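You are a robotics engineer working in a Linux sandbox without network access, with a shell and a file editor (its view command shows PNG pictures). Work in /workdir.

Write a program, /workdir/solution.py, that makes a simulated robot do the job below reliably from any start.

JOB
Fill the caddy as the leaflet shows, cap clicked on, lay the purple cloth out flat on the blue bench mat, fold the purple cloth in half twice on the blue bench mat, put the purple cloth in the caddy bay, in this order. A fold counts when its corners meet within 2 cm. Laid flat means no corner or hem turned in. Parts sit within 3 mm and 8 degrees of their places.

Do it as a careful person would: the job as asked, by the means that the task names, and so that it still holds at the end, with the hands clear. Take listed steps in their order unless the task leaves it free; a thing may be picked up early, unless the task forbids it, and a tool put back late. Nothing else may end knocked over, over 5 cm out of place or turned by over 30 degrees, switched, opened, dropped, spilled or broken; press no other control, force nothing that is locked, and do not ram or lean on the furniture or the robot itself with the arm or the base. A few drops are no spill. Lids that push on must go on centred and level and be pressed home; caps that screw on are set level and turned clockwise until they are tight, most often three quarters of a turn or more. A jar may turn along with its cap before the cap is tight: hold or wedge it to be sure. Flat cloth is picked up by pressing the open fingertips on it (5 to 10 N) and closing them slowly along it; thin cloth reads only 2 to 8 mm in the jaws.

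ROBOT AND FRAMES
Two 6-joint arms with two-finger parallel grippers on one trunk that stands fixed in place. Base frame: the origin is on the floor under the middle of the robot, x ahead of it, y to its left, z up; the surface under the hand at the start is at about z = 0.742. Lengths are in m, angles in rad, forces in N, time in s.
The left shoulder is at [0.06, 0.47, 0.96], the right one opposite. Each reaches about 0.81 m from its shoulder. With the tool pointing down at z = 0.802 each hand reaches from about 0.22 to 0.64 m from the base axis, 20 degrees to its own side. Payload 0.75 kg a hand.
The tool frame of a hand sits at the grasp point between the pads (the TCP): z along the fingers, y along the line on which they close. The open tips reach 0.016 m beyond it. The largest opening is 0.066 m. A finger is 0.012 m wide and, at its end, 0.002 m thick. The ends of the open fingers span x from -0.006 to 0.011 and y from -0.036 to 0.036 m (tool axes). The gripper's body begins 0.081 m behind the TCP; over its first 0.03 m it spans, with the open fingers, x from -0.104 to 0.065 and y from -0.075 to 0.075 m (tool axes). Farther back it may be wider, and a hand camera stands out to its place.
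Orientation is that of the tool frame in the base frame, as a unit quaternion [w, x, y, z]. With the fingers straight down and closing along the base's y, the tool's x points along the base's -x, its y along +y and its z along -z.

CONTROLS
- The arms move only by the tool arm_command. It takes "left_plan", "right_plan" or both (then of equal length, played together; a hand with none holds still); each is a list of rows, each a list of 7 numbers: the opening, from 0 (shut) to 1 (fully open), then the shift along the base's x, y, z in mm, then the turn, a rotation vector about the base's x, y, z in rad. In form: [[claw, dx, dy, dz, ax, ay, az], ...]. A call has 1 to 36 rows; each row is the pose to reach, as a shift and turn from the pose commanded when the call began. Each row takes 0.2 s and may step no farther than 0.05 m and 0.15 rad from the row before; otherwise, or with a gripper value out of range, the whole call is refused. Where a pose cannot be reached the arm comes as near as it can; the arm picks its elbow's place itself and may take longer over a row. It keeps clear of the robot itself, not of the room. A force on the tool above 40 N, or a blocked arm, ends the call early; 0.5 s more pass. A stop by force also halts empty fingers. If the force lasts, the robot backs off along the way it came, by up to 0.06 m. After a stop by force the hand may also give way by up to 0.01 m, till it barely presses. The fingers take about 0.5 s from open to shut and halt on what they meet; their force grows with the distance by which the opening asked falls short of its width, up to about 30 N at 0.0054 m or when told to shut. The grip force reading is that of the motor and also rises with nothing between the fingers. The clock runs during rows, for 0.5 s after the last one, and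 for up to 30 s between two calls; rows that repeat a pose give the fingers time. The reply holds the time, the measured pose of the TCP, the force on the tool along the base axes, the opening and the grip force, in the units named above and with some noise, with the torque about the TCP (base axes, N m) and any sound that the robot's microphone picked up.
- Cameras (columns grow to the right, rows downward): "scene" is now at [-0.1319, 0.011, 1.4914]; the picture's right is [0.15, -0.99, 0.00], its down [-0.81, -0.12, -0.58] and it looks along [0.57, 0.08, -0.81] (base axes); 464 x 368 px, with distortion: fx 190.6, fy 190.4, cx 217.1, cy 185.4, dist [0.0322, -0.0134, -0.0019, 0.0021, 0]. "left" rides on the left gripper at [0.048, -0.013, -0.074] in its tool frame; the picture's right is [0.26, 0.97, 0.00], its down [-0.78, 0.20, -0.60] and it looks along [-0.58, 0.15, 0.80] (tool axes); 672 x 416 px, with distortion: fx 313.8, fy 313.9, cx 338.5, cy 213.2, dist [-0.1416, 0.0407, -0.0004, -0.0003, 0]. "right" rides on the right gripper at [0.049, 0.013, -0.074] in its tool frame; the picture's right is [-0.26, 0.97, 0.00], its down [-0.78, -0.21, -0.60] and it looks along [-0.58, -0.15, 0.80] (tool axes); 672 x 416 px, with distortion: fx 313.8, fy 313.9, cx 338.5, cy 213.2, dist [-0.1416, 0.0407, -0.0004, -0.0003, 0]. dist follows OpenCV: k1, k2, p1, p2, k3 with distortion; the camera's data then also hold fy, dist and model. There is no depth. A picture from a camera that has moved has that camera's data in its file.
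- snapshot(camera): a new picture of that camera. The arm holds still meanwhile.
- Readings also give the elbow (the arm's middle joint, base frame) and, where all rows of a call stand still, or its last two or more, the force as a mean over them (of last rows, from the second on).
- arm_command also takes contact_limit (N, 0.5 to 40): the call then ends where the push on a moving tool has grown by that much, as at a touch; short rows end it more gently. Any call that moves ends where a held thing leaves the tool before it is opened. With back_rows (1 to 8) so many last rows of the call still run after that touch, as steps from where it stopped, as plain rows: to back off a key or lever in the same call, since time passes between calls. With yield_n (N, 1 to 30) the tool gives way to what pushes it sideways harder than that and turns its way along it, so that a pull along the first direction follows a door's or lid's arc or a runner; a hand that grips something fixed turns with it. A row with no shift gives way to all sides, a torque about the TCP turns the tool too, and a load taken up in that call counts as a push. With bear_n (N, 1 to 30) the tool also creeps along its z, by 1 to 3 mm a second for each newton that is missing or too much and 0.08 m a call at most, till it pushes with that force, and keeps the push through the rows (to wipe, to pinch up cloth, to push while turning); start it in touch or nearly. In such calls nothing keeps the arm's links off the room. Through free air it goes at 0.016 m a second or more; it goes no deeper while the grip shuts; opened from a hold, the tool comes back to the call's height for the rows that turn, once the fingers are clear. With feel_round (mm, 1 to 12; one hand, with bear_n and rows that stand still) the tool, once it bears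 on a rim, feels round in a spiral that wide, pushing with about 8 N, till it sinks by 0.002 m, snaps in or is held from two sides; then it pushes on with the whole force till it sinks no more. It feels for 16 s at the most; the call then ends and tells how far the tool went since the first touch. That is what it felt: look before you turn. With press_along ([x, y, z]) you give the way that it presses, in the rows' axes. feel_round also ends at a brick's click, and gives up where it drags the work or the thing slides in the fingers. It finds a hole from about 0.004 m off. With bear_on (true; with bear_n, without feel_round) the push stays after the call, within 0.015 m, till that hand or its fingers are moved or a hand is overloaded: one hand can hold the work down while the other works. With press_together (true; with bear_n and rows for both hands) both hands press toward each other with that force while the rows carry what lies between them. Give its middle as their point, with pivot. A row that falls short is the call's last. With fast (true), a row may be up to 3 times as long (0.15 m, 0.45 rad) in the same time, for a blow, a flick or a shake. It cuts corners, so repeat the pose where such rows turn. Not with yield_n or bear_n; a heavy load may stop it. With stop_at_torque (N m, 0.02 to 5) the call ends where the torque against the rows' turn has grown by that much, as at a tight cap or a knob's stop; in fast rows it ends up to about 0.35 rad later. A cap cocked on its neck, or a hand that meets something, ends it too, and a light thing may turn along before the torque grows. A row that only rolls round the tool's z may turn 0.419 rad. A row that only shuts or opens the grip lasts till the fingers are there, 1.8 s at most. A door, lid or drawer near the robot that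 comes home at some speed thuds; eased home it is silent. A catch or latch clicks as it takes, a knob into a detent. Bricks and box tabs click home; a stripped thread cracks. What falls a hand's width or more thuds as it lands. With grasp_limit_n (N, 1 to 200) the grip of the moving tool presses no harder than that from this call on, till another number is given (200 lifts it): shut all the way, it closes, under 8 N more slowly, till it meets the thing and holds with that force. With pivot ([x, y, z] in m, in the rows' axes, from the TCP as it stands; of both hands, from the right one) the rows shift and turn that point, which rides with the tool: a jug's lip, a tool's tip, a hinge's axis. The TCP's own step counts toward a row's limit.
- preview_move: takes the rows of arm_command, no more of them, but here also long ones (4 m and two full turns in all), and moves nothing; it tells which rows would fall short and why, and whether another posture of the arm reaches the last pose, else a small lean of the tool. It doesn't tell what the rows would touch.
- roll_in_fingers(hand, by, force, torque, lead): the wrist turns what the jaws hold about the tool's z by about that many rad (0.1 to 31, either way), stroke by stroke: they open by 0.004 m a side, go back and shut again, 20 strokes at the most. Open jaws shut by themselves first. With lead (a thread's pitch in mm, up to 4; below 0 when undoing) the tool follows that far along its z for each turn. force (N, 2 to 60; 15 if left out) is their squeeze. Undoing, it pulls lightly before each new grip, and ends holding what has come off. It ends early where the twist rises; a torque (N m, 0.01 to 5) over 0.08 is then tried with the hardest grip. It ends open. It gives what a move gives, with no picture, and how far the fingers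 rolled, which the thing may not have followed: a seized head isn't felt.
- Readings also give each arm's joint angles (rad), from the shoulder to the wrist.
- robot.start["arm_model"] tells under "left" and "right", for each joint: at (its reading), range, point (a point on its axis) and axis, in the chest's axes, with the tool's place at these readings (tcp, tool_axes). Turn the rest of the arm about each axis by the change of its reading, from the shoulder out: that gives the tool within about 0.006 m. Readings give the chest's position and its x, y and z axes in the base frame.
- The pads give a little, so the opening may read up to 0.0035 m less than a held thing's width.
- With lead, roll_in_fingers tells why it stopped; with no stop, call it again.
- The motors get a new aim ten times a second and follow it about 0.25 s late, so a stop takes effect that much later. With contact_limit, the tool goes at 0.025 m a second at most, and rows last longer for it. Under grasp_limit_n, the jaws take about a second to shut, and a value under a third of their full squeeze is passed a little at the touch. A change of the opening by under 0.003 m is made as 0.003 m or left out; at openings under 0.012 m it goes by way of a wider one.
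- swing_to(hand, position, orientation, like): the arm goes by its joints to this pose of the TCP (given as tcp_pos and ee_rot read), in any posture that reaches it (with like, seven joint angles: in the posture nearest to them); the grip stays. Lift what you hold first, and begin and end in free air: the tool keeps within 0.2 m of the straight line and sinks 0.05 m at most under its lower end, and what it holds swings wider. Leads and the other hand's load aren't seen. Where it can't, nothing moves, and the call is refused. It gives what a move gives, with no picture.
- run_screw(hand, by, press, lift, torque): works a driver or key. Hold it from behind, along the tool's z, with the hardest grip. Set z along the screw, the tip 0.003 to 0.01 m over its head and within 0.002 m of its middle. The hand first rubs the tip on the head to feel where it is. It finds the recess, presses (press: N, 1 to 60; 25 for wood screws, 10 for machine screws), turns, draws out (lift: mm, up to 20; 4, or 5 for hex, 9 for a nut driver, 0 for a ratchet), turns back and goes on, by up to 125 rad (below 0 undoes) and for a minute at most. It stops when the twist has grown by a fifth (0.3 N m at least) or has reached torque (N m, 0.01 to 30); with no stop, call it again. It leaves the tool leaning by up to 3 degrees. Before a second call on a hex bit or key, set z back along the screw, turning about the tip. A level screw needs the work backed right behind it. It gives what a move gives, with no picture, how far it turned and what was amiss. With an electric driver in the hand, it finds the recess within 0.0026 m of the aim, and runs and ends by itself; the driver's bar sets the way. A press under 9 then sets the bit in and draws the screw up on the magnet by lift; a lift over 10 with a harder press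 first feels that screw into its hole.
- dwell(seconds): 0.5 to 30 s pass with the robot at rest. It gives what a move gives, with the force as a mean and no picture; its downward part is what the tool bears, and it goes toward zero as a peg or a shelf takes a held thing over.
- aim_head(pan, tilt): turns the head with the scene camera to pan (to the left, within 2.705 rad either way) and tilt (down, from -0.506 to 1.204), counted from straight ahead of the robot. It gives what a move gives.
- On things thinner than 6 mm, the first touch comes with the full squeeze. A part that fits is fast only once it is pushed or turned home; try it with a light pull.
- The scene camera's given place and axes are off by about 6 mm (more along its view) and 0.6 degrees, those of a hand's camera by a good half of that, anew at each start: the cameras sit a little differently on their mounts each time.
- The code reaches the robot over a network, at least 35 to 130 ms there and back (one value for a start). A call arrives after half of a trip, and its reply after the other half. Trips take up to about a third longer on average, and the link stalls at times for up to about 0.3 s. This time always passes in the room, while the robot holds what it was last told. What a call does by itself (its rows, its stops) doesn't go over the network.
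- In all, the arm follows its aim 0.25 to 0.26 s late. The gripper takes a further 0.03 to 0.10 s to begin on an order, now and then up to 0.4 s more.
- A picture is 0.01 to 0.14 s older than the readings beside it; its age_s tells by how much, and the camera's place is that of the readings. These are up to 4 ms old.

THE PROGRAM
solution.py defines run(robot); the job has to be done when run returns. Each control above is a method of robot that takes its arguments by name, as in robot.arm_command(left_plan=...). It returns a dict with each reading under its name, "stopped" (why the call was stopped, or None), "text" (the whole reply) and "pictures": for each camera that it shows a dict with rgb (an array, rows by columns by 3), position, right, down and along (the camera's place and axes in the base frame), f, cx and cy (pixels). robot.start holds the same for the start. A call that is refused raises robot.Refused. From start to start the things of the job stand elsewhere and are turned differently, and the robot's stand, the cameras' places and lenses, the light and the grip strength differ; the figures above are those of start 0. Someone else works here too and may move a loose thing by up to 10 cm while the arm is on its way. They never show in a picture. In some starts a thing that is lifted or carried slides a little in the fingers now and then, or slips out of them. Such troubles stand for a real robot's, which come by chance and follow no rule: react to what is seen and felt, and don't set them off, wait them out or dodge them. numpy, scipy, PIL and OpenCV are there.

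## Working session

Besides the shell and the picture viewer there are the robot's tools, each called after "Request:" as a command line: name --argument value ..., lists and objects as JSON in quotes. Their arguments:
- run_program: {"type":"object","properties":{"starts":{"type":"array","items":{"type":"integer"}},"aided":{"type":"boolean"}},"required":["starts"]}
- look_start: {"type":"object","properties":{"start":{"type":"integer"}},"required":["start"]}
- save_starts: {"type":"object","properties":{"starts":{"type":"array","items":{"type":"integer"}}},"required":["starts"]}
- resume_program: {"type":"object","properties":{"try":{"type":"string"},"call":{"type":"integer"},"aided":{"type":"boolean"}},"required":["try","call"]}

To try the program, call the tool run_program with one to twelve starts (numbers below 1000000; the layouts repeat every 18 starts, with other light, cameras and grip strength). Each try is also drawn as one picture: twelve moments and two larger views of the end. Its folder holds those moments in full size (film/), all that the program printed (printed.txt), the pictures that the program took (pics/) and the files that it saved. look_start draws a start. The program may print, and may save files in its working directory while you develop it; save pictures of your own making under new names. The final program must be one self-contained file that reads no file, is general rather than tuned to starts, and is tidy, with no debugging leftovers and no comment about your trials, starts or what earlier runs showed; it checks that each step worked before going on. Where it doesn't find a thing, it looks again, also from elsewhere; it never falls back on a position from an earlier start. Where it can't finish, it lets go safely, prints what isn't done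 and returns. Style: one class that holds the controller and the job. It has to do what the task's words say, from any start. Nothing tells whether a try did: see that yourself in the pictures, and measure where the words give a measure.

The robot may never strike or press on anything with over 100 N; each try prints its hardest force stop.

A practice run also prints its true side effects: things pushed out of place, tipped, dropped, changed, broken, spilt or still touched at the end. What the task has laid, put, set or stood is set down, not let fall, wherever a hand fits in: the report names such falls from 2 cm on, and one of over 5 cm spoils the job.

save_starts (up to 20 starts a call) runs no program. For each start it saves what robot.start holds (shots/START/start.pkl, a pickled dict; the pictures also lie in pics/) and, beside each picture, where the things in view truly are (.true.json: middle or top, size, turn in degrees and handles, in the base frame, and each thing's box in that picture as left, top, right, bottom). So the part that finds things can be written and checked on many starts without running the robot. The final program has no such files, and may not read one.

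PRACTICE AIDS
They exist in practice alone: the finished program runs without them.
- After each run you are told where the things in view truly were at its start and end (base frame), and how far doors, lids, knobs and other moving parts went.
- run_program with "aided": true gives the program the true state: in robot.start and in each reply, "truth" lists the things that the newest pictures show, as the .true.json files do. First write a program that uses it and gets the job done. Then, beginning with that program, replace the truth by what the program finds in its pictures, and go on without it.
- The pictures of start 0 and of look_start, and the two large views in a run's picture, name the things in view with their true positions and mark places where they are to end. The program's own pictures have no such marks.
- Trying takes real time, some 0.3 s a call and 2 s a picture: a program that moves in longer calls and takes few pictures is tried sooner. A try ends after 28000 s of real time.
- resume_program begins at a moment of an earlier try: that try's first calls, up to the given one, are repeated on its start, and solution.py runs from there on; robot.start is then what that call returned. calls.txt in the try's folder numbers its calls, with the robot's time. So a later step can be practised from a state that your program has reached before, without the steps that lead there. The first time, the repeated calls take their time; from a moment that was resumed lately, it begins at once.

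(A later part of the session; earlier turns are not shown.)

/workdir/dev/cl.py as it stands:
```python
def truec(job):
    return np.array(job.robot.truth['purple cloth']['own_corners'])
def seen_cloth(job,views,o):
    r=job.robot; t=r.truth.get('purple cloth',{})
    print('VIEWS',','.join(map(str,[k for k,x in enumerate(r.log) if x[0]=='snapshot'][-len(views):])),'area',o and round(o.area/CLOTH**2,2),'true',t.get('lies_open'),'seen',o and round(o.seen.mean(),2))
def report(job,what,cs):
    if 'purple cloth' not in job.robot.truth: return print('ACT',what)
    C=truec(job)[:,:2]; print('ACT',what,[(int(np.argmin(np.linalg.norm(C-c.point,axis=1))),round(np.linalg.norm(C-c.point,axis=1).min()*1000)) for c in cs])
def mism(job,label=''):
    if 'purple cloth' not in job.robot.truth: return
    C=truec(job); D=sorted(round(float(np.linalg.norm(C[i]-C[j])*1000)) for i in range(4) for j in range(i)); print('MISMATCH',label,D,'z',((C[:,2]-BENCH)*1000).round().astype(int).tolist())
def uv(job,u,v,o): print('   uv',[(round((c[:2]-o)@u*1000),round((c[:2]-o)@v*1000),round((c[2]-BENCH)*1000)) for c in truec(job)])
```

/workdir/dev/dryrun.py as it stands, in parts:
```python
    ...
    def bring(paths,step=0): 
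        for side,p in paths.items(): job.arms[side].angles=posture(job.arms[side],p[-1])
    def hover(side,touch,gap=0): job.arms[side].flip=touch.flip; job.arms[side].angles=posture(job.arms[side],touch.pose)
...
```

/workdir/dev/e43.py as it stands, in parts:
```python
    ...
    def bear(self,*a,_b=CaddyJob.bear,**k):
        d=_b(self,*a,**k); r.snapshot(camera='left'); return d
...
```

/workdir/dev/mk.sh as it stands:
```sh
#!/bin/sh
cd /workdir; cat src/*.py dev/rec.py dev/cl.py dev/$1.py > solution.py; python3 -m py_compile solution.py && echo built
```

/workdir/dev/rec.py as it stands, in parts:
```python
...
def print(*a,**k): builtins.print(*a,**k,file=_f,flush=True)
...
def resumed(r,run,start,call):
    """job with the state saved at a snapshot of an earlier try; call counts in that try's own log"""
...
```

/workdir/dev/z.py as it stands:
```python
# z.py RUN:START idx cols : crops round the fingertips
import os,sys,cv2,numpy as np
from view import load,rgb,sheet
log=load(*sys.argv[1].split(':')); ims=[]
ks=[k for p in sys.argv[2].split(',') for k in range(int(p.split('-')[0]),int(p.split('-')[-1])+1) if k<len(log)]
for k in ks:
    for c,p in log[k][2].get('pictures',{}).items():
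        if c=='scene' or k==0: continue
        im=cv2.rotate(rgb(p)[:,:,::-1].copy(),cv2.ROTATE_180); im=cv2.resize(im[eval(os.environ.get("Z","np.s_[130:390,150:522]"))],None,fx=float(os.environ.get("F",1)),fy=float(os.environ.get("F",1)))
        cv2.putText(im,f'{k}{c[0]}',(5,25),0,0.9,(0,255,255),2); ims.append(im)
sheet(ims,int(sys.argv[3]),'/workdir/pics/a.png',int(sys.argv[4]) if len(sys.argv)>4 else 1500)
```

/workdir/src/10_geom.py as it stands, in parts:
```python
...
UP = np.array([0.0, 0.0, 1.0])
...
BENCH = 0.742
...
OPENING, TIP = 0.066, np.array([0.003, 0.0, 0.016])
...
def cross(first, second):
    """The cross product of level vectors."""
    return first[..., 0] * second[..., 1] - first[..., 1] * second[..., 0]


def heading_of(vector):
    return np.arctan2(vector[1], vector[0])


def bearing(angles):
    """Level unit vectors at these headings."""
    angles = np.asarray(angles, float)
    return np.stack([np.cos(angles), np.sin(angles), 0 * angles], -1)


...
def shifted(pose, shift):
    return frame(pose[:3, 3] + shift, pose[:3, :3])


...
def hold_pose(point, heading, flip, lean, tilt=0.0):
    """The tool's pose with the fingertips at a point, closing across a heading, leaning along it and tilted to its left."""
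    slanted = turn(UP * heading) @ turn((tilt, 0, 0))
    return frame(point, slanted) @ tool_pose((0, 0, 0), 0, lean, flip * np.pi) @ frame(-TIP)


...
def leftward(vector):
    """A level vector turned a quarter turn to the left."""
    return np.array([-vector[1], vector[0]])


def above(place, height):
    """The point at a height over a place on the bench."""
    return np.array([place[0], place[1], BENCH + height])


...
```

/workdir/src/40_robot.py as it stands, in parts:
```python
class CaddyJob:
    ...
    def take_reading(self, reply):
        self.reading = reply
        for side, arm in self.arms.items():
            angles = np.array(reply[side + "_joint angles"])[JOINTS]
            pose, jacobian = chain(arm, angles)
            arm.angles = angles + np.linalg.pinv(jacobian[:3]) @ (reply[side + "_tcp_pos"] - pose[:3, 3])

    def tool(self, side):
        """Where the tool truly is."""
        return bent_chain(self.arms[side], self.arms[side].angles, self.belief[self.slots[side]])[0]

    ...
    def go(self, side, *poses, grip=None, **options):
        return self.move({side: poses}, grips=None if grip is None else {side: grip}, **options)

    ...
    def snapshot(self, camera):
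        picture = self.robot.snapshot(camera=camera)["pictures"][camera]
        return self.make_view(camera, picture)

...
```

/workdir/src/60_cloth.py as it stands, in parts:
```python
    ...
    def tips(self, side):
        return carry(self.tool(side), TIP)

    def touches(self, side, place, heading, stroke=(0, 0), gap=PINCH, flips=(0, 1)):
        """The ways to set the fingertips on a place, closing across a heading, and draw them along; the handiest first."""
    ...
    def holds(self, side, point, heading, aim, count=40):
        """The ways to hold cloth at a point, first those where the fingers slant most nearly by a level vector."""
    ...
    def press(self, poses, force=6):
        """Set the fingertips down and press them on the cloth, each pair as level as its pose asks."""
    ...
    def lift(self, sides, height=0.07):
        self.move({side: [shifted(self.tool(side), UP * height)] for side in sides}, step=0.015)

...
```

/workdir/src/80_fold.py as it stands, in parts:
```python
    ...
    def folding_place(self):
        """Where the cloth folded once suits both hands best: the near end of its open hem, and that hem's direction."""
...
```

View /workdir/pics/a.png

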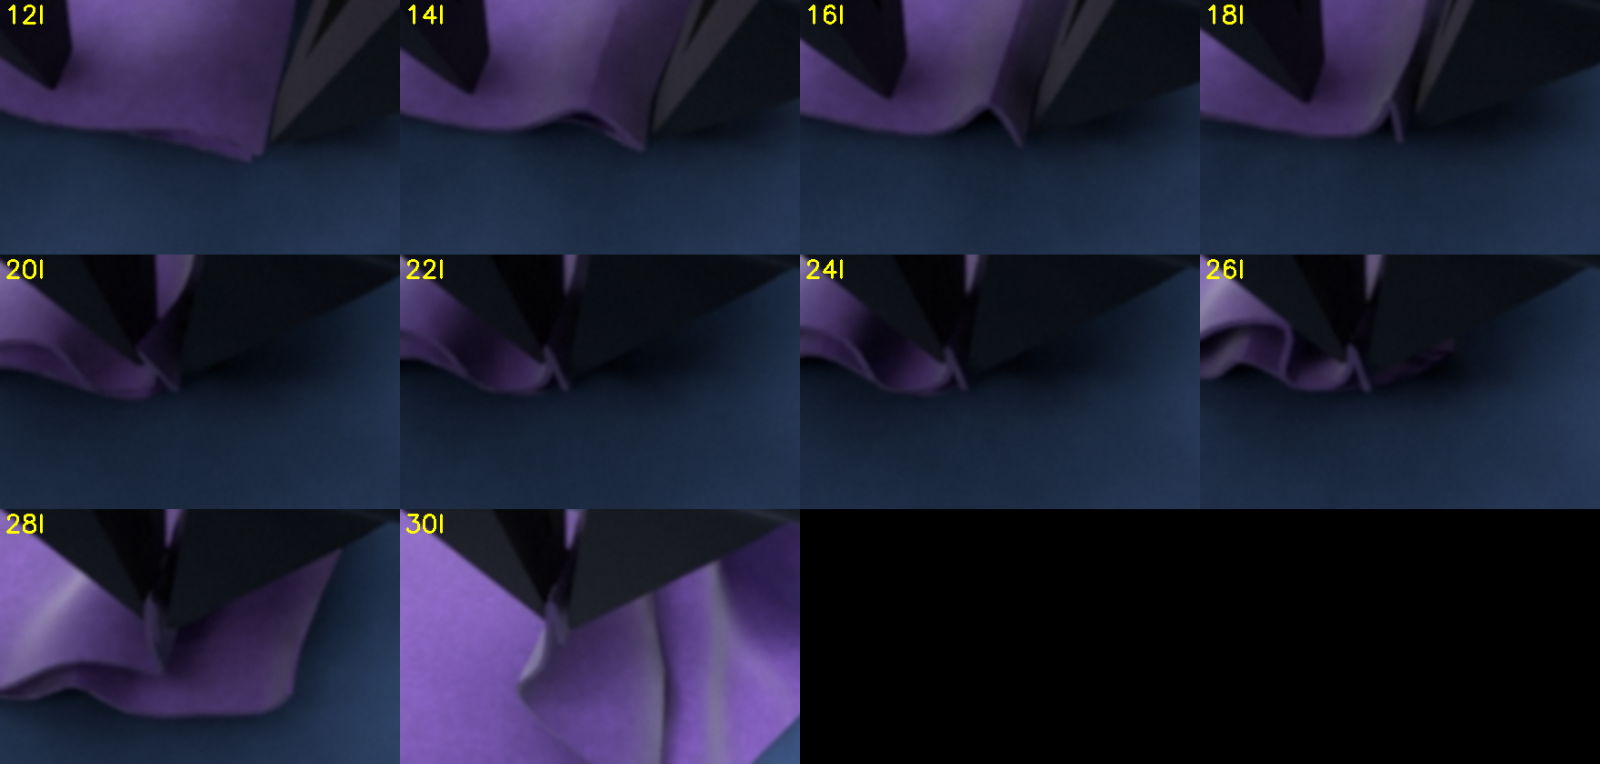

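```bash
cd /workdir; cat >> dev/cl.py <<'E'
def rel(job,side,cs,u):
    C=truec(job); t=job.tips(side); return [[round(1000*v) for v in ((C[c,:2]-t[:2])@u,(C[c,:2]-t[:2])@leftward(u),C[c,2]-t[2])] for c in cs]
def scoop2(self,side,touch,inward,final,force=7,tilt=0.06,keep=0.0):
    inward=np.r_[inward,0]; tilt=tilt*np.sign(cross(bearing(touch.heading),inward))
    self.press({side:hold_pose(above(touch.place,0.003),touch.heading,touch.flip,touch.lean,tilt)},force)
    pin=lambda: self.tips(side)@inward+self.gap(side)/2
    anchor,lead=pin(),0.010; tr=[]
    for _ in range(9):
        gap=self.gap(side); last=gap<0.0195
        gaps=gap-np.array([0,1,1,1])*(0.007 if not last else gap-final)
        shifts=lead+(gap-gaps[-1])*np.array([0,0.4,0.5,0.5])*(1-keep*last)
        done=self.bear({side:np.outer(shifts,np.r_[inward,0,0,0])},{side:gaps/OPENING},force)
        slip=anchor-pin(); lead=slip*(1.2 if slip>0 else 0.7)+0.010*(not done); tr.append(round(-slip*1000))
        if done and last: break
    return tr
E
cat > dev/e44.py <<'E'
def trial(job,r,along,p,final,inset=0.016,**k):
    across=-leftward(along); C=truec(job)[[1,2],:2]; near=along*(C@along).min()+across*(C@across).min(); opening=p+0.007
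    pre=[round(1000*(C[1]-C[0])@d) for d in (along,across)]; z=((truec(job)[[1,2],2]-BENCH)*1000).round().astype(int).tolist()
    T=job.touches('left',near+inset*across+(opening/2-0.007)*along,heading_of(along)-np.pi/2,opening/2*along,opening,[0])[0]
    job.arms['left'].flip=0; job.go('left',shifted(T.pose,UP*0.035),grip=opening/OPENING)
    tr=scoop2(job,'left',T,along,final,**k); g=lambda: (round(job.gap('left')*1000,1),round(job.reading['left_finger_force']))
    a=g(),rel(job,'left',(1,2),along); low=job.tool('left')
    job.go('left',shifted(low,UP*0.025+np.r_[along,0]*0.005),shifted(low,UP*0.06+np.r_[along,0]*0.025),step=0.015); r.snapshot(camera='left')
    print('ACT',round(p*1000),round(final*1000),k,'pre',pre,z,'pin',tr,*a,'up',g(),rel(job,'left',(1,2),along))
    job.go('left',shifted(low,UP*0.012-np.r_[along,0]*0.008),step=0.02)
    job.go('left',shifted(low,UP*0.007-np.r_[along,0]*(opening/2+0.008)),grip=opening/OPENING,step=0.008); job.lift(['left'],0.04)
def main(r):
    job=resumed(r,67,55,104); near,along=job.folding_place(); across=-leftward(along); job.take_reading(r.start)
    crease=job.tips('right'); job.bring({'right':[job.holds('right',crease,heading_of(along),0.2*along-0.5*across)[0].pose]})
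    job.hover('left',job.touches('left',near+0.016*across,heading_of(along)-np.pi/2,flips=[0])[0])
    for p,f in TRIALS: trial(job,r,along,p/1000,f/1000)
TRIALS=[(32,5),(46,5),(32,0),(46,0),(59,5),(59,0),(39,5),(32,5),(46,5)]
E
sh dev/mk.sh e44
```

```text
built
```

Request:
resume_program --try "067_start55" --call 104 --aided true

```text
start 55: the program ran to its end; ended at 480 s after 130 calls; force stops 0; side effects: cc cloth is still touched; picture: runs/071_start55/film.png
truly, at the start (base frame, m): screen cleaner bottle middle [0.648, -0.327, 0.791], turned -80.0 degrees; swab tube middle [0.531, -0.343, 0.784], turned -100.0 degrees; dust brush middle [0.499, -0.453, 0.793], turned -108.0 degrees; spray cap middle [0.611, -0.434, 0.756], turned 99.0 degrees; purple cloth middle [0.441, 0.315, 0.755], its own corners [[0.45, 0.382, 0.748], [0.411, 0.316, 0.741], [0.44, 0.197, 0.741], [0.53, 0.372, 0.741]], 24% lying open; blue bench mat top [0.455, -0.15, 0.742], turned -90.0 degrees; caddy bay top [0.301, -0.335, 0.746], turned -90.0 degrees; cleaning caddy middle [0.335, -0.335, 0.757], turned -90.0 degrees; slim battery middle [0.53, -0.665, 0.756], turned -90.0 degrees
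truly, at the end (base frame, m): screen cleaner bottle middle [0.648, -0.327, 0.791], turned -80.0 degrees; dust brush middle [0.499, -0.453, 0.793], turned -108.0 degrees; purple cloth middle [0.392, -0.02, 0.747], its own corners [[0.443, 0.125, 0.743], [0.349, -0.043, 0.743], [0.295, -0.034, 0.744], [0.43, 0.122, 0.744]], 44% lying open; blue bench mat top [0.455, -0.15, 0.742], turned -90.0 degrees; caddy bay top [0.301, -0.335, 0.746], turned -90.0 degrees; cleaning caddy middle [0.335, -0.335, 0.757], turned -90.0 degrees; leaflet middle [0.69, -0.021, 0.875], turned -98.0 degrees
```

```bash
cd /workdir; grep ^ACT runs/071_start55/log.txt | sed 's/, /,/g'; cd dev; Z="np.s_[190:350,240:460]" F=1.6 python3 z.py 71:55 1-200 5 1600
```

```text
ACT 32 5 {} pre [0,-1] [2,4] pin [0,-3,-4,-4] (9.6,16) [[-2,11,-2],[-2,10,-1]] up (4.6,0) [[-31,10,-27],[-38,9,-28]]
ACT 46 5 {} pre [-7,1] [2,1] pin [-3,-6,-8,4,3,8] (5.0,0) [[-18,15,-2],[-11,15,-1]] up (5.0,0) [[-51,11,-36],[-46,4,-32]]
ACT 32 0 {} pre [-15,24] [2,7] pin [-3,-6,-6,-4] (2.6,10) [[-17,16,-1],[-13,7,-2]] up (2.6,10) [[-35,12,-39],[-11,8,-11]]
ACT 46 0 {} pre [-3,4] [2,2] pin [-1,-3,3,0,-3,-10] (2.6,18) [[-30,16,0],[-12,13,-1]] up (2.6,18) [[-44,14,-37],[-9,12,-11]]
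ACT 59 5 {} pre [27,6] [2,3] pin [-4,-7,-4,2,3,3,3,2] (7.3,9) [[-6,10,-2],[-1,5,1]] up (5.3,2) [[-6,2,-11],[0,-1,3]]
ACT 59 0 {} pre [-18,-8] [1,1] pin [1,-4,-5,-6,-5,0,-1,0] (6.3,8) [[-1,-10,11],[-4,-9,9]] up (4.0,24) [[-7,-16,4],[-6,-12,-9]]
ACT 39 5 {} pre [-1,-2] [1,1] pin [-4,-4,-6,0,-1,-2] (5.6,2) [[-22,14,-1],[-32,24,-1]] up (5.9,3) [[-21,-4,-49],[-38,25,-41]]
ACT 32 5 {} pre [-29,-33] [1,1] pin [-2,-1,-1,-7,-5] (5.0,0) [[5,-13,-4],[-18,24,-3]] up (5.3,0) [[-20,-14,-52],[-48,26,-52]]
ACT 46 5 {} pre [-33,-38] [1,2] pin [-2,-3,-4,-2,-1,-1] (5.0,1) [[-5,-18,-2],[-39,32,-2]] up (5.0,2) [[-20,-18,-44],[-27,16,-38]]
```

View /workdir/pics/a.png

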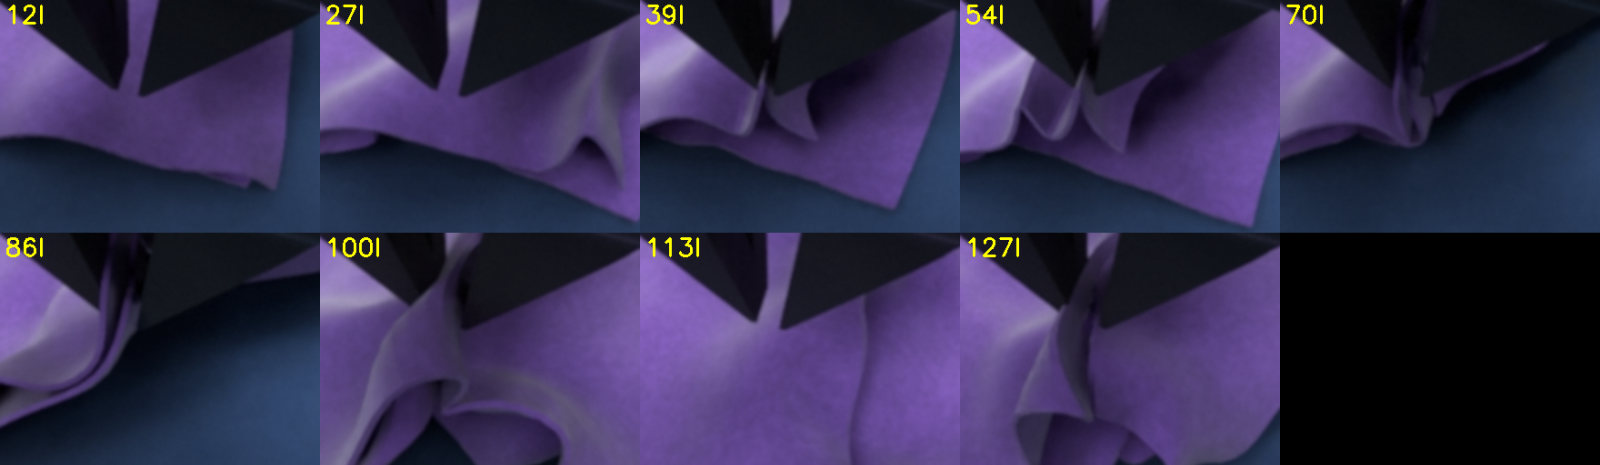

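```bash
cd /workdir; wc -l src/*.py dev/cl.py dev/rec.py; cat src/40_robot.py
```

```text
  258 src/10_geom.py
  265 src/20_vision.py
  101 src/30_cloth_vision.py
  330 src/40_robot.py
  181 src/50_parts.py
  210 src/60_cloth.py
  143 src/70_spread.py
  104 src/80_fold.py
   28 src/85_stow.py
   27 dev/cl.py
   52 dev/rec.py
 1699 total

class CaddyJob:
    """The controller of both arms, and the job."""

    # ------------------------------------------------------------ state and readings

    def __init__(self, robot):
        self.robot = robot
        self.reading = robot.start
        self.arms = {side: self.make_arm(side) for side in SIDES}
        self.slots = {"left": slice(0, 15), "right": slice(15, 30), "mat": slice(30, 33), "caddy": slice(33, 36)}
        self.belief = np.zeros(36)
        self.doubt = None
        self.leaflet = None
        self.parts, self.seated = {}, []
        self.held = None
        self.cloth, self.spent = None, []

    def make_arm(self, side):
        start = self.robot.start
        model, chest = start["arm_model"][side], np.array(start["chest position"])
        arm = SimpleNamespace(
            home=np.array(model["at"])[JOINTS], points=np.array(model["point"])[JOINTS] + chest,
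            axes=unit(np.array(model["axis"])[JOINTS]), limits=np.array(model["range"])[JOINTS],
            home_pose=frame(model["tcp"] + chest, Rotation.from_matrix(np.transpose(model["tool_axes"])).as_matrix()),
            grip=1.0, flip=0, first_picture=start["pictures"][side])
        arm.angles, arm.command = arm.home.copy(), arm.home.copy()
        arm.given_mount = arm.mount = np.linalg.inv(arm.home_pose) @ self.camera_pose(start["pictures"][side])
        return arm

    @staticmethod
    def camera_pose(picture):
        axes = np.c_[picture["right"], picture["down"], picture["along"]]
        return frame(picture["position"], Rotation.from_matrix(axes).as_matrix())

    def take_reading(self, reply):
        self.reading = reply
        for side, arm in self.arms.items():
            angles = np.array(reply[side + "_joint angles"])[JOINTS]
            pose, jacobian = chain(arm, angles)
            arm.angles = angles + np.linalg.pinv(jacobian[:3]) @ (reply[side + "_tcp_pos"] - pose[:3, 3])

    def tool(self, side):
        """Where the tool truly is."""
        return bent_chain(self.arms[side], self.arms[side].angles, self.belief[self.slots[side]])[0]

    def gap(self, side):
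        return self.reading[side + "_finger_gap"]

    def landmark(self, name):
        return flat_frame(self.belief[self.slots[name]])

    # ------------------------------------------------------------ motion

    def angles_for(self, side, pose, guess=None):
        arm = self.arms[side]
        return joint_angles(arm, pose, arm.angles if guess is None else guess, self.belief[self.slots[side]])

    def send(self, commands, grips=None, **options):
        """Play joint commands as rows; False if the arm stopped or fell short."""
        rows = {side: np.array([self.arms[side].command, *path]) for side, path in commands.items()}
        strides = np.max([[np.linalg.norm(difference(*(chain(self.arms[side], end)[0] for end in ends)).reshape(2, 3),
                                          axis=1) / (0.046, 0.135) for ends in zip(path, path[1:])]
                          for side, path in rows.items()], (0, 2))
        times = np.concatenate([np.linspace(row, row + 1, int(stride) + 2)[1:] for row, stride in enumerate(strides)])
        for first in range(0, len(times), 36):
            plans = {}
            for side, path in rows.items():
                arm, plan = self.arms[side], plans.setdefault(side + "_plan", [])
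                origin = chain(arm, arm.command)[0]
                openings = np.broadcast_to((grips or {}).get(side, arm.grip), len(strides))
                for time in times[first:first + 36]:
                    arm.command = np.array([np.interp(time, range(len(path)), joint) for joint in path.T])
                    arm.grip = float(openings[int(np.ceil(time)) - 1])
                    change = difference(origin, chain(arm, arm.command)[0])
                    plan.append([arm.grip, *(change[:3] * 1000).tolist(), *change[3:].tolist()])
            self.take_reading(self.robot.arm_command(**plans, **options))
            if self.reading["stopped"] or "short" in self.reading["text"]:
                for side in commands:
                    self.arms[side].command = self.arms[side].angles.copy()
                return False
        return True

    def move(self, paths, step=0.04, grips=None, free=True, **options):
        """Take the tools through true poses, leading each joint by its friction's dead band."""
        paths = {side: [self.tool(side), *path] for side, path in paths.items()}
        changes = {side: np.array([difference(*ends) for ends in zip(path, path[1:])]) for side, path in paths.items()}
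        lengths = np.max([np.linalg.norm(change.reshape(-1, 2, 3), axis=2) / (step, 0.12)
                          for change in changes.values()], (0, 2))
        times = np.concatenate([np.linspace(leg, leg + 1, int(length) + 2)[1:] for leg, length in enumerate(lengths)])
        last = times[-1] - (times[-2] if len(times) > 1 else 0.0)
        times = np.r_[times[:-1], times[-1] - last * np.array([0.4, 0.12, 0.0])]
        commands, leads = {}, {}
        for side, path in paths.items():
            arm, commands[side] = self.arms[side], []
            angles = anchor = arm.angles
            lead = np.clip(arm.command - angles, -DEAD_BAND, DEAD_BAND)
            for time in times:
                leg = int(np.ceil(time)) - 1
                angles = self.angles_for(side, nudge(path[leg], changes[side][leg] * (time - leg)), angles)[0]
                moved = np.abs(angles - anchor) > 0.001
                lead, anchor = np.where(moved, np.sign(angles - anchor) * DEAD_BAND, lead), np.where(moved, angles, anchor)
                commands[side].append(angles + lead)
            leads[side] = lead
        done = self.send(commands, grips, **options)
        for side in paths if done and free else ():
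            self.arms[side].command = self.arms[side].angles + leads[side]
        return done

    def go(self, side, *poses, grip=None, **options):
        return self.move({side: poses}, grips=None if grip is None else {side: grip}, **options)

    def set_grip(self, side, grip, **options):
        return self.send({side: [self.arms[side].command]}, {side: grip}, **options)

    def trim(self, side, point, goal):
        """Bring a point that rides with the tool over a goal, by the waist and the wrist, whose friction is least."""
        arm, joints = self.arms[side], [0, 4]
        for _ in range(5):
            spot, rates = slopes(lambda angles: carry(bent_chain(arm, angles, self.belief[self.slots[side]])[0], point),
                                 arm.angles)
            if np.linalg.norm((goal - spot)[:2]) < 0.0004:
                break
            change = np.linalg.solve(rates[:2, joints], (goal - spot)[:2])
            command, before = arm.command.copy(), arm.angles
            slack = (command - before)[joints] * np.sign(change)
            command[joints] += change + np.sign(change) * np.maximum(0.6 * DEAD_BAND[joints] - slack, 0) * (np.abs(change) > 0.0007)
            self.send({side: [command]})
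            moved = np.abs(arm.angles - before) > 0.0006
            arm.command = np.where(moved, arm.angles + np.sign(arm.angles - before) * DEAD_BAND, arm.command)
            print('      trim',((goal-spot)[:2]*1000).round(1),(change*1000).round(1),((arm.angles-before)*1000).round(1))

    def obstacles(self, *skipped, arm=None):
        """The things on the bench, and an arm if asked, as a tree of points."""
        points = [carry(self.leaflet, leaflet_points())]
        if arm:
            tool, hand = self.tool(arm), hand_points(self.gap(arm))
            wrist, ball = carry(tool, (0, 0, -HAND)), 0.04 * unit(lattice((-1, -1, -1), *2 * np.eye(3), spacing=0.7))
            bones = [lattice(wrist, end - wrist, spacing=0.03) for end in (self.reading[arm + "_elbow"], carry(tool, (0, 0, -0.13)))]
            points += [carry(tool, hand[bulk(hand)]), (np.vstack(bones)[:, None] + ball).reshape(-1, 3)]
        points += [] if "caddy" in skipped else [carry(self.landmark("caddy"), caddy_points())]
        points += [carry(pose, part_points(name)) for name, pose in self.parts.items() if name not in skipped]
        return cKDTree(np.vstack(points))

    @staticmethod
    def clearance(obstacles, points, poses, spacing=0.012):
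        """How near points that ride with the tool come to the obstacles on the way through these poses."""
        way = [poses[0]]
        for start, end in zip(poses, poses[1:]):
            change = difference(start, end)
            count = int((np.linalg.norm(change[:3]) + 0.15 * np.linalg.norm(change[3:])) / spacing) + 1
            way += [nudge(start, change * (index + 1) / count) for index in range(count)]
        placed = np.array([carry(pose, points) for pose in way])
        from_trunk = np.maximum(placed[..., 0] - TRUNK_FRONT, placed[..., 2] - TRUNK_TOP)[:, bulk(points)].min()
        from_bench = placed[..., 2].min() - BENCH + 0.012
        return min(obstacles.query(placed, distance_upper_bound=0.03)[0].min(), from_trunk, from_bench, 0.03)

    def reaches(self, side, *poses):
        """Whether the arm goes through these poses well within its joints' range."""
        angles = np.array([posture(self.arms[side], pose) for pose in poses])
        return bool(np.all((angles > EASY_RANGE[0]) & (angles < EASY_RANGE[1])) and np.all(np.abs(np.diff(angles[:, 5])) < 3))

    def heading(self, side, point):
        """The direction in which an arm points when it reaches for a point."""
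        return heading_of(np.asarray(point)[:2] - self.arms[side].points[0][:2])

    def travel(self, side, goal, grip=None):
        """Go to a pose by the shortest of several ways that keeps the hand and its load clear of the things."""
        start, obstacles = self.tool(side), self.obstacles(*self.held[:1] if self.held else (), arm=OTHER[side])
        points = hand_points(max(self.gap(side), (grip or 0) * OPENING))
        if self.held:
            points = np.vstack([points, carry(self.held[1], part_points(self.held[0]))])
        wanted = min(0.025, *(self.clearance(obstacles, points, [end]) - 0.002 for end in (start, goal)))
        best = (-np.inf, None)
        for height, retreat in ((0, 0), (0.88, 0), (0.94, 0), (0.94, 0.06), (1.0, 0.06), (1.0, 0.14), (1.1, 0.14)):
            stops = [shifted(end, UP * max(height - end[2, 3], 0) - retreat * bearing(self.heading(side, end[:3, 3])))
                     for end in (start, goal) if height]
            if all(self.reaches(side, pose) for pose in stops):
                way = self.by_joints(side, [start, *stops, goal])
                best = max(best, (self.clearance(obstacles, points, [start, *way], 0.02), way), key=lambda option: option[0])
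            if best[0] >= wanted:
                break
        if best[0]<wanted: print('    travel',len(best[1]),round(best[0],3),round(wanted,3))
        self.go(side, *best[1], grip=grip, step=0.045)
        if np.linalg.norm((self.tool(side) - goal)[:3, 3]) > 0.03:
            raise Trouble(f"the {side} arm was stopped on its way")

    def by_joints(self, side, stops):
        """The poses that a tool passes while the joints turn evenly from each stop to the next."""
        arm, way = self.arms[side], []
        for start, end in zip(stops, stops[1:]):
            first, last = posture(arm, start), posture(arm, end)
            count = int(max(np.linalg.norm((end - start)[:3, 3]) / 0.036, np.linalg.norm(last - first) / 0.13)) + 1
            way += [chain(arm, angles)[0] for angles in np.linspace(first, last, count + 1)[1:-1]] + [end]
        return way

    def park(self, side):
        """Take a hand out of the other's way and out of the pictures."""
        if np.linalg.norm((self.tool(side) - PARKED[side])[:3, 3]) > 0.03:
            self.travel(side, PARKED[side])

    # ------------------------------------------------------------ looking

    def snapshot(self, camera):
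        picture = self.robot.snapshot(camera=camera)["pictures"][camera]
        return self.make_view(camera, picture)

    def make_view(self, camera, picture):
        rgb = cv2.GaussianBlur(picture["rgb"].astype(np.float32), (0, 0), 0.7)
        view = SimpleNamespace(camera=camera, rgb=rgb, maps=colour_maps(rgb), pose=self.camera_pose(picture),
                               focal=np.array([picture["f"], picture.get("fy", picture["f"])]),
                               centre=np.array([picture["cx"], picture["cy"]]),
                               distortion=picture.get("dist", np.zeros(5)), clear=np.ones(rgb.shape[:2], np.float32))
        if camera in SIDES:
            view.angles, view.gap = self.arms[camera].angles, self.gap(camera)
        return view

    def fit_mount(self, side, views):
        """Find how the camera sits on its hand from the outline of the open fingers."""
        arm, edges = self.arms[side], finger_edges(views[0].gap)
        brightest = SimpleNamespace(**vars(views[0]))
        brightest.rgb = np.max([view.rgb for view in views], 0)
        brightest.maps = colour_maps(brightest.rgb)

        def mount(change):
            return arm.given_mount @ nudge(np.eye(4), change)
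        fit = fit_edges(brightest, lambda change: outline_pixels(brightest, edges, np.eye(4), mount(change)),
                        edges.colours, np.diag([0.003, 0.003, 0.007, 0.005, 0.005, 0.005]) ** 2, 0.5)
        arm.mount = mount(fit.found)
        return fit

    def register(self, view):
        """Correct a hand picture's pose, and the belief about arm, mat and caddy, by the edges it shows."""
        side, arm = view.camera, self.arms[view.camera]
        view.clear = view.past_fingers = finger_mask(view, arm.mount, view.gap, 4)
        view.pose = bent_chain(arm, view.angles, self.belief[self.slots[side]])[0] @ arm.mount
        view.clear = hide(view, carry(self.leaflet, leaflet_points()[::7]), 6).clear
        if self.held:
            view.clear = hide(view, carry(self.tool(side) @ self.held[1], part_points(self.held[0])), 8).clear

        def tool_at(errors):
            return bent_chain(arm, view.angles, errors)[0]
        errors = self.belief[self.slots[side]]
        tool = tool_at(errors)
        link = np.zeros((12, 36))
        link[:6, self.slots[side]] = slopes(lambda values: difference(tool, tool_at(values)), errors)[1]
        link[6:, 30:] = np.eye(6)
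        spread = link @ self.doubt @ link.T + np.diag(np.r_[POSE_NOISE, np.zeros(6)] ** 2)
        mat = mat_edges()
        caddy = caddy_edges(carry(np.linalg.inv(self.landmark("caddy")) @ tool, arm.mount[:3, 3]))

        def place(change):
            camera, places = nudge(tool, change[:6]) @ arm.mount, self.belief[30:] + change[6:]
            return np.concatenate([outline_pixels(view, mat, flat_frame(places[:3]), camera),
                                   outline_pixels(view, caddy, flat_frame(places[3:]), camera)], 1)
        fit = fit_edges(view, place, np.r_[mat.colours, caddy.colours], spread)
        gain = self.doubt @ link.T @ np.linalg.inv(spread)
        self.belief = self.belief + gain @ fit.found
        self.doubt = self.doubt - gain @ (spread - fit.spread) @ gain.T
        view.tool = nudge(tool, fit.found[:6])
        view.pose, view.clear = view.tool @ arm.mount, view.past_fingers
        return fit

    def look(self, side):
        view = self.snapshot(side)
        fit = self.register(view)
        print('    look',(fit.found*1000).round(1),int(fit.heed.sum()),fit.in_view.sum())
        return view

    @staticmethod
    def find_landmark(view, name):
        """Where the mat, the caddy or the leaflet stands in the head's picture, and how well it fits there."""
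        if name == "mat":
            half, reach, height = MAT_HALF, 12, 0.0
            patches = [(-half, half, {"mat": 3, "any": -1})]
        elif name == "caddy":
            (x, y), reach, height = CADDY_HALF, 40, RIM_HEIGHT
            patches = [((-x, -y), (FOAM_NEAR, y), {"light": 1, "mat": -2}),
                       ((FOAM_NEAR, -y), (x, y), {"dark": 2, "light": -1, "mat": -2}),
                       ((-x - 0.02, -y - 0.02), (x + 0.02, y + 0.02), {"mat": 1})]
        else:
            y, reach, height = LEAFLET_HALF, 28, 0.0
            patches = [((0, -y), (0.1, y), {"light": 1, "mat": -3}), ((-0.04, -y), (0, y), {"mat": 2}),
                       ((0, -y - 0.04), (0.06, y + 0.04), {"mat": 1})]
        place = best_placement(view, patches, np.radians(np.arange(-reach, reach + 1, 4)), BENCH + height)
        eye = carry(np.linalg.inv(flat_frame(place)), view.pose[:3, 3])
        edges = {"mat": mat_edges(), "caddy": caddy_edges(eye), "leaflet": leaflet_edges()}[name]
        fit = fit_edges(view, lambda change: outline_pixels(view, edges, flat_frame(place + change)),
                        edges.colours, np.diag([0.012, 0.012, 0.03]) ** 2)
        return place + fit.found, fit.heed.mean()

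    def calibrate(self, side, poses):
        """Take pictures from these poses and learn how the arm truly stands, in the order that explains them best."""
        views = []
        for pose in poses:
            self.travel(side, pose, grip=1.0)
            views.append(self.snapshot(side))
        self.fit_mount(side, views)
        belief, doubt = self.belief, self.doubt

        def learn(first, start):
            self.belief, self.doubt = start, doubt
            return sum(self.register(view).heed.sum() for view in views[first:] + views[:first]), first, self.belief
        tries = [learn(first, belief) for first in range(len(views))]
        print('CAL',side,[round(t[0]) for t in tries],round(learn(*max(tries, key=lambda attempt: attempt[:2])[1:])[0]))
        return views

    def survey(self):
        """Find the bench's things and learn how the right arm truly stands."""
        self.move({side: [shifted(PARKED[side], UP * 0.04)] for side in SIDES})
        scene = self.snapshot("scene")
        caddy, leaflet = self.find_landmark(scene, "caddy")[0], self.find_landmark(scene, "leaflet")[0]
        self.leaflet = flat_frame(leaflet)
        bare = hide(scene, lattice((TRUNK_FRONT + 0.01, -0.6, TRUNK_TOP), (-0.1, 0, 0), (0, 1.2, 0), spacing=0.1))
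        bare = hide(hide(bare, carry(self.leaflet, leaflet_points())), carry(flat_frame(caddy), caddy_points()))
        self.belief[30:] = np.r_[self.find_landmark(bare, "mat")[0], caddy]
        self.doubt = np.diag(np.r_[ARM_ERRORS, ARM_ERRORS, [0.004, 0.004, 0.015] * 2] ** 2)
        for axis in (30, 31):
            self.doubt[np.ix_([axis, axis + 3], [axis, axis + 3])] += 0.010 ** 2
        self.doubt[30, 30] += 0.008 ** 2
        views = self.calibrate("right", self.lookouts())
        self.leaflet = self.landmark("caddy") @ np.linalg.inv(flat_frame(caddy)) @ self.leaflet
        self.find_parts(views, PROFILES)

    def lookouts(self):
        """Poses from which the right hand sees the caddy and the mat around it."""
        x, y = self.belief[33:35]
        return [tool_pose((x + ahead, y + aside, height), heading, lean) for ahead, aside, height, heading, lean in
                ((-0.02, -0.10, 1.0, 0.7, 0.05), (0.06, -0.07, 1.0, 0.0, 0.45), (0.0, 0.03, 0.96, -0.4, -0.1),
                 (0.03, 0.13, 1.0, 0.2, 0.4), (0.0, 0.18, 1.0, 0.6, 0.05))]
```

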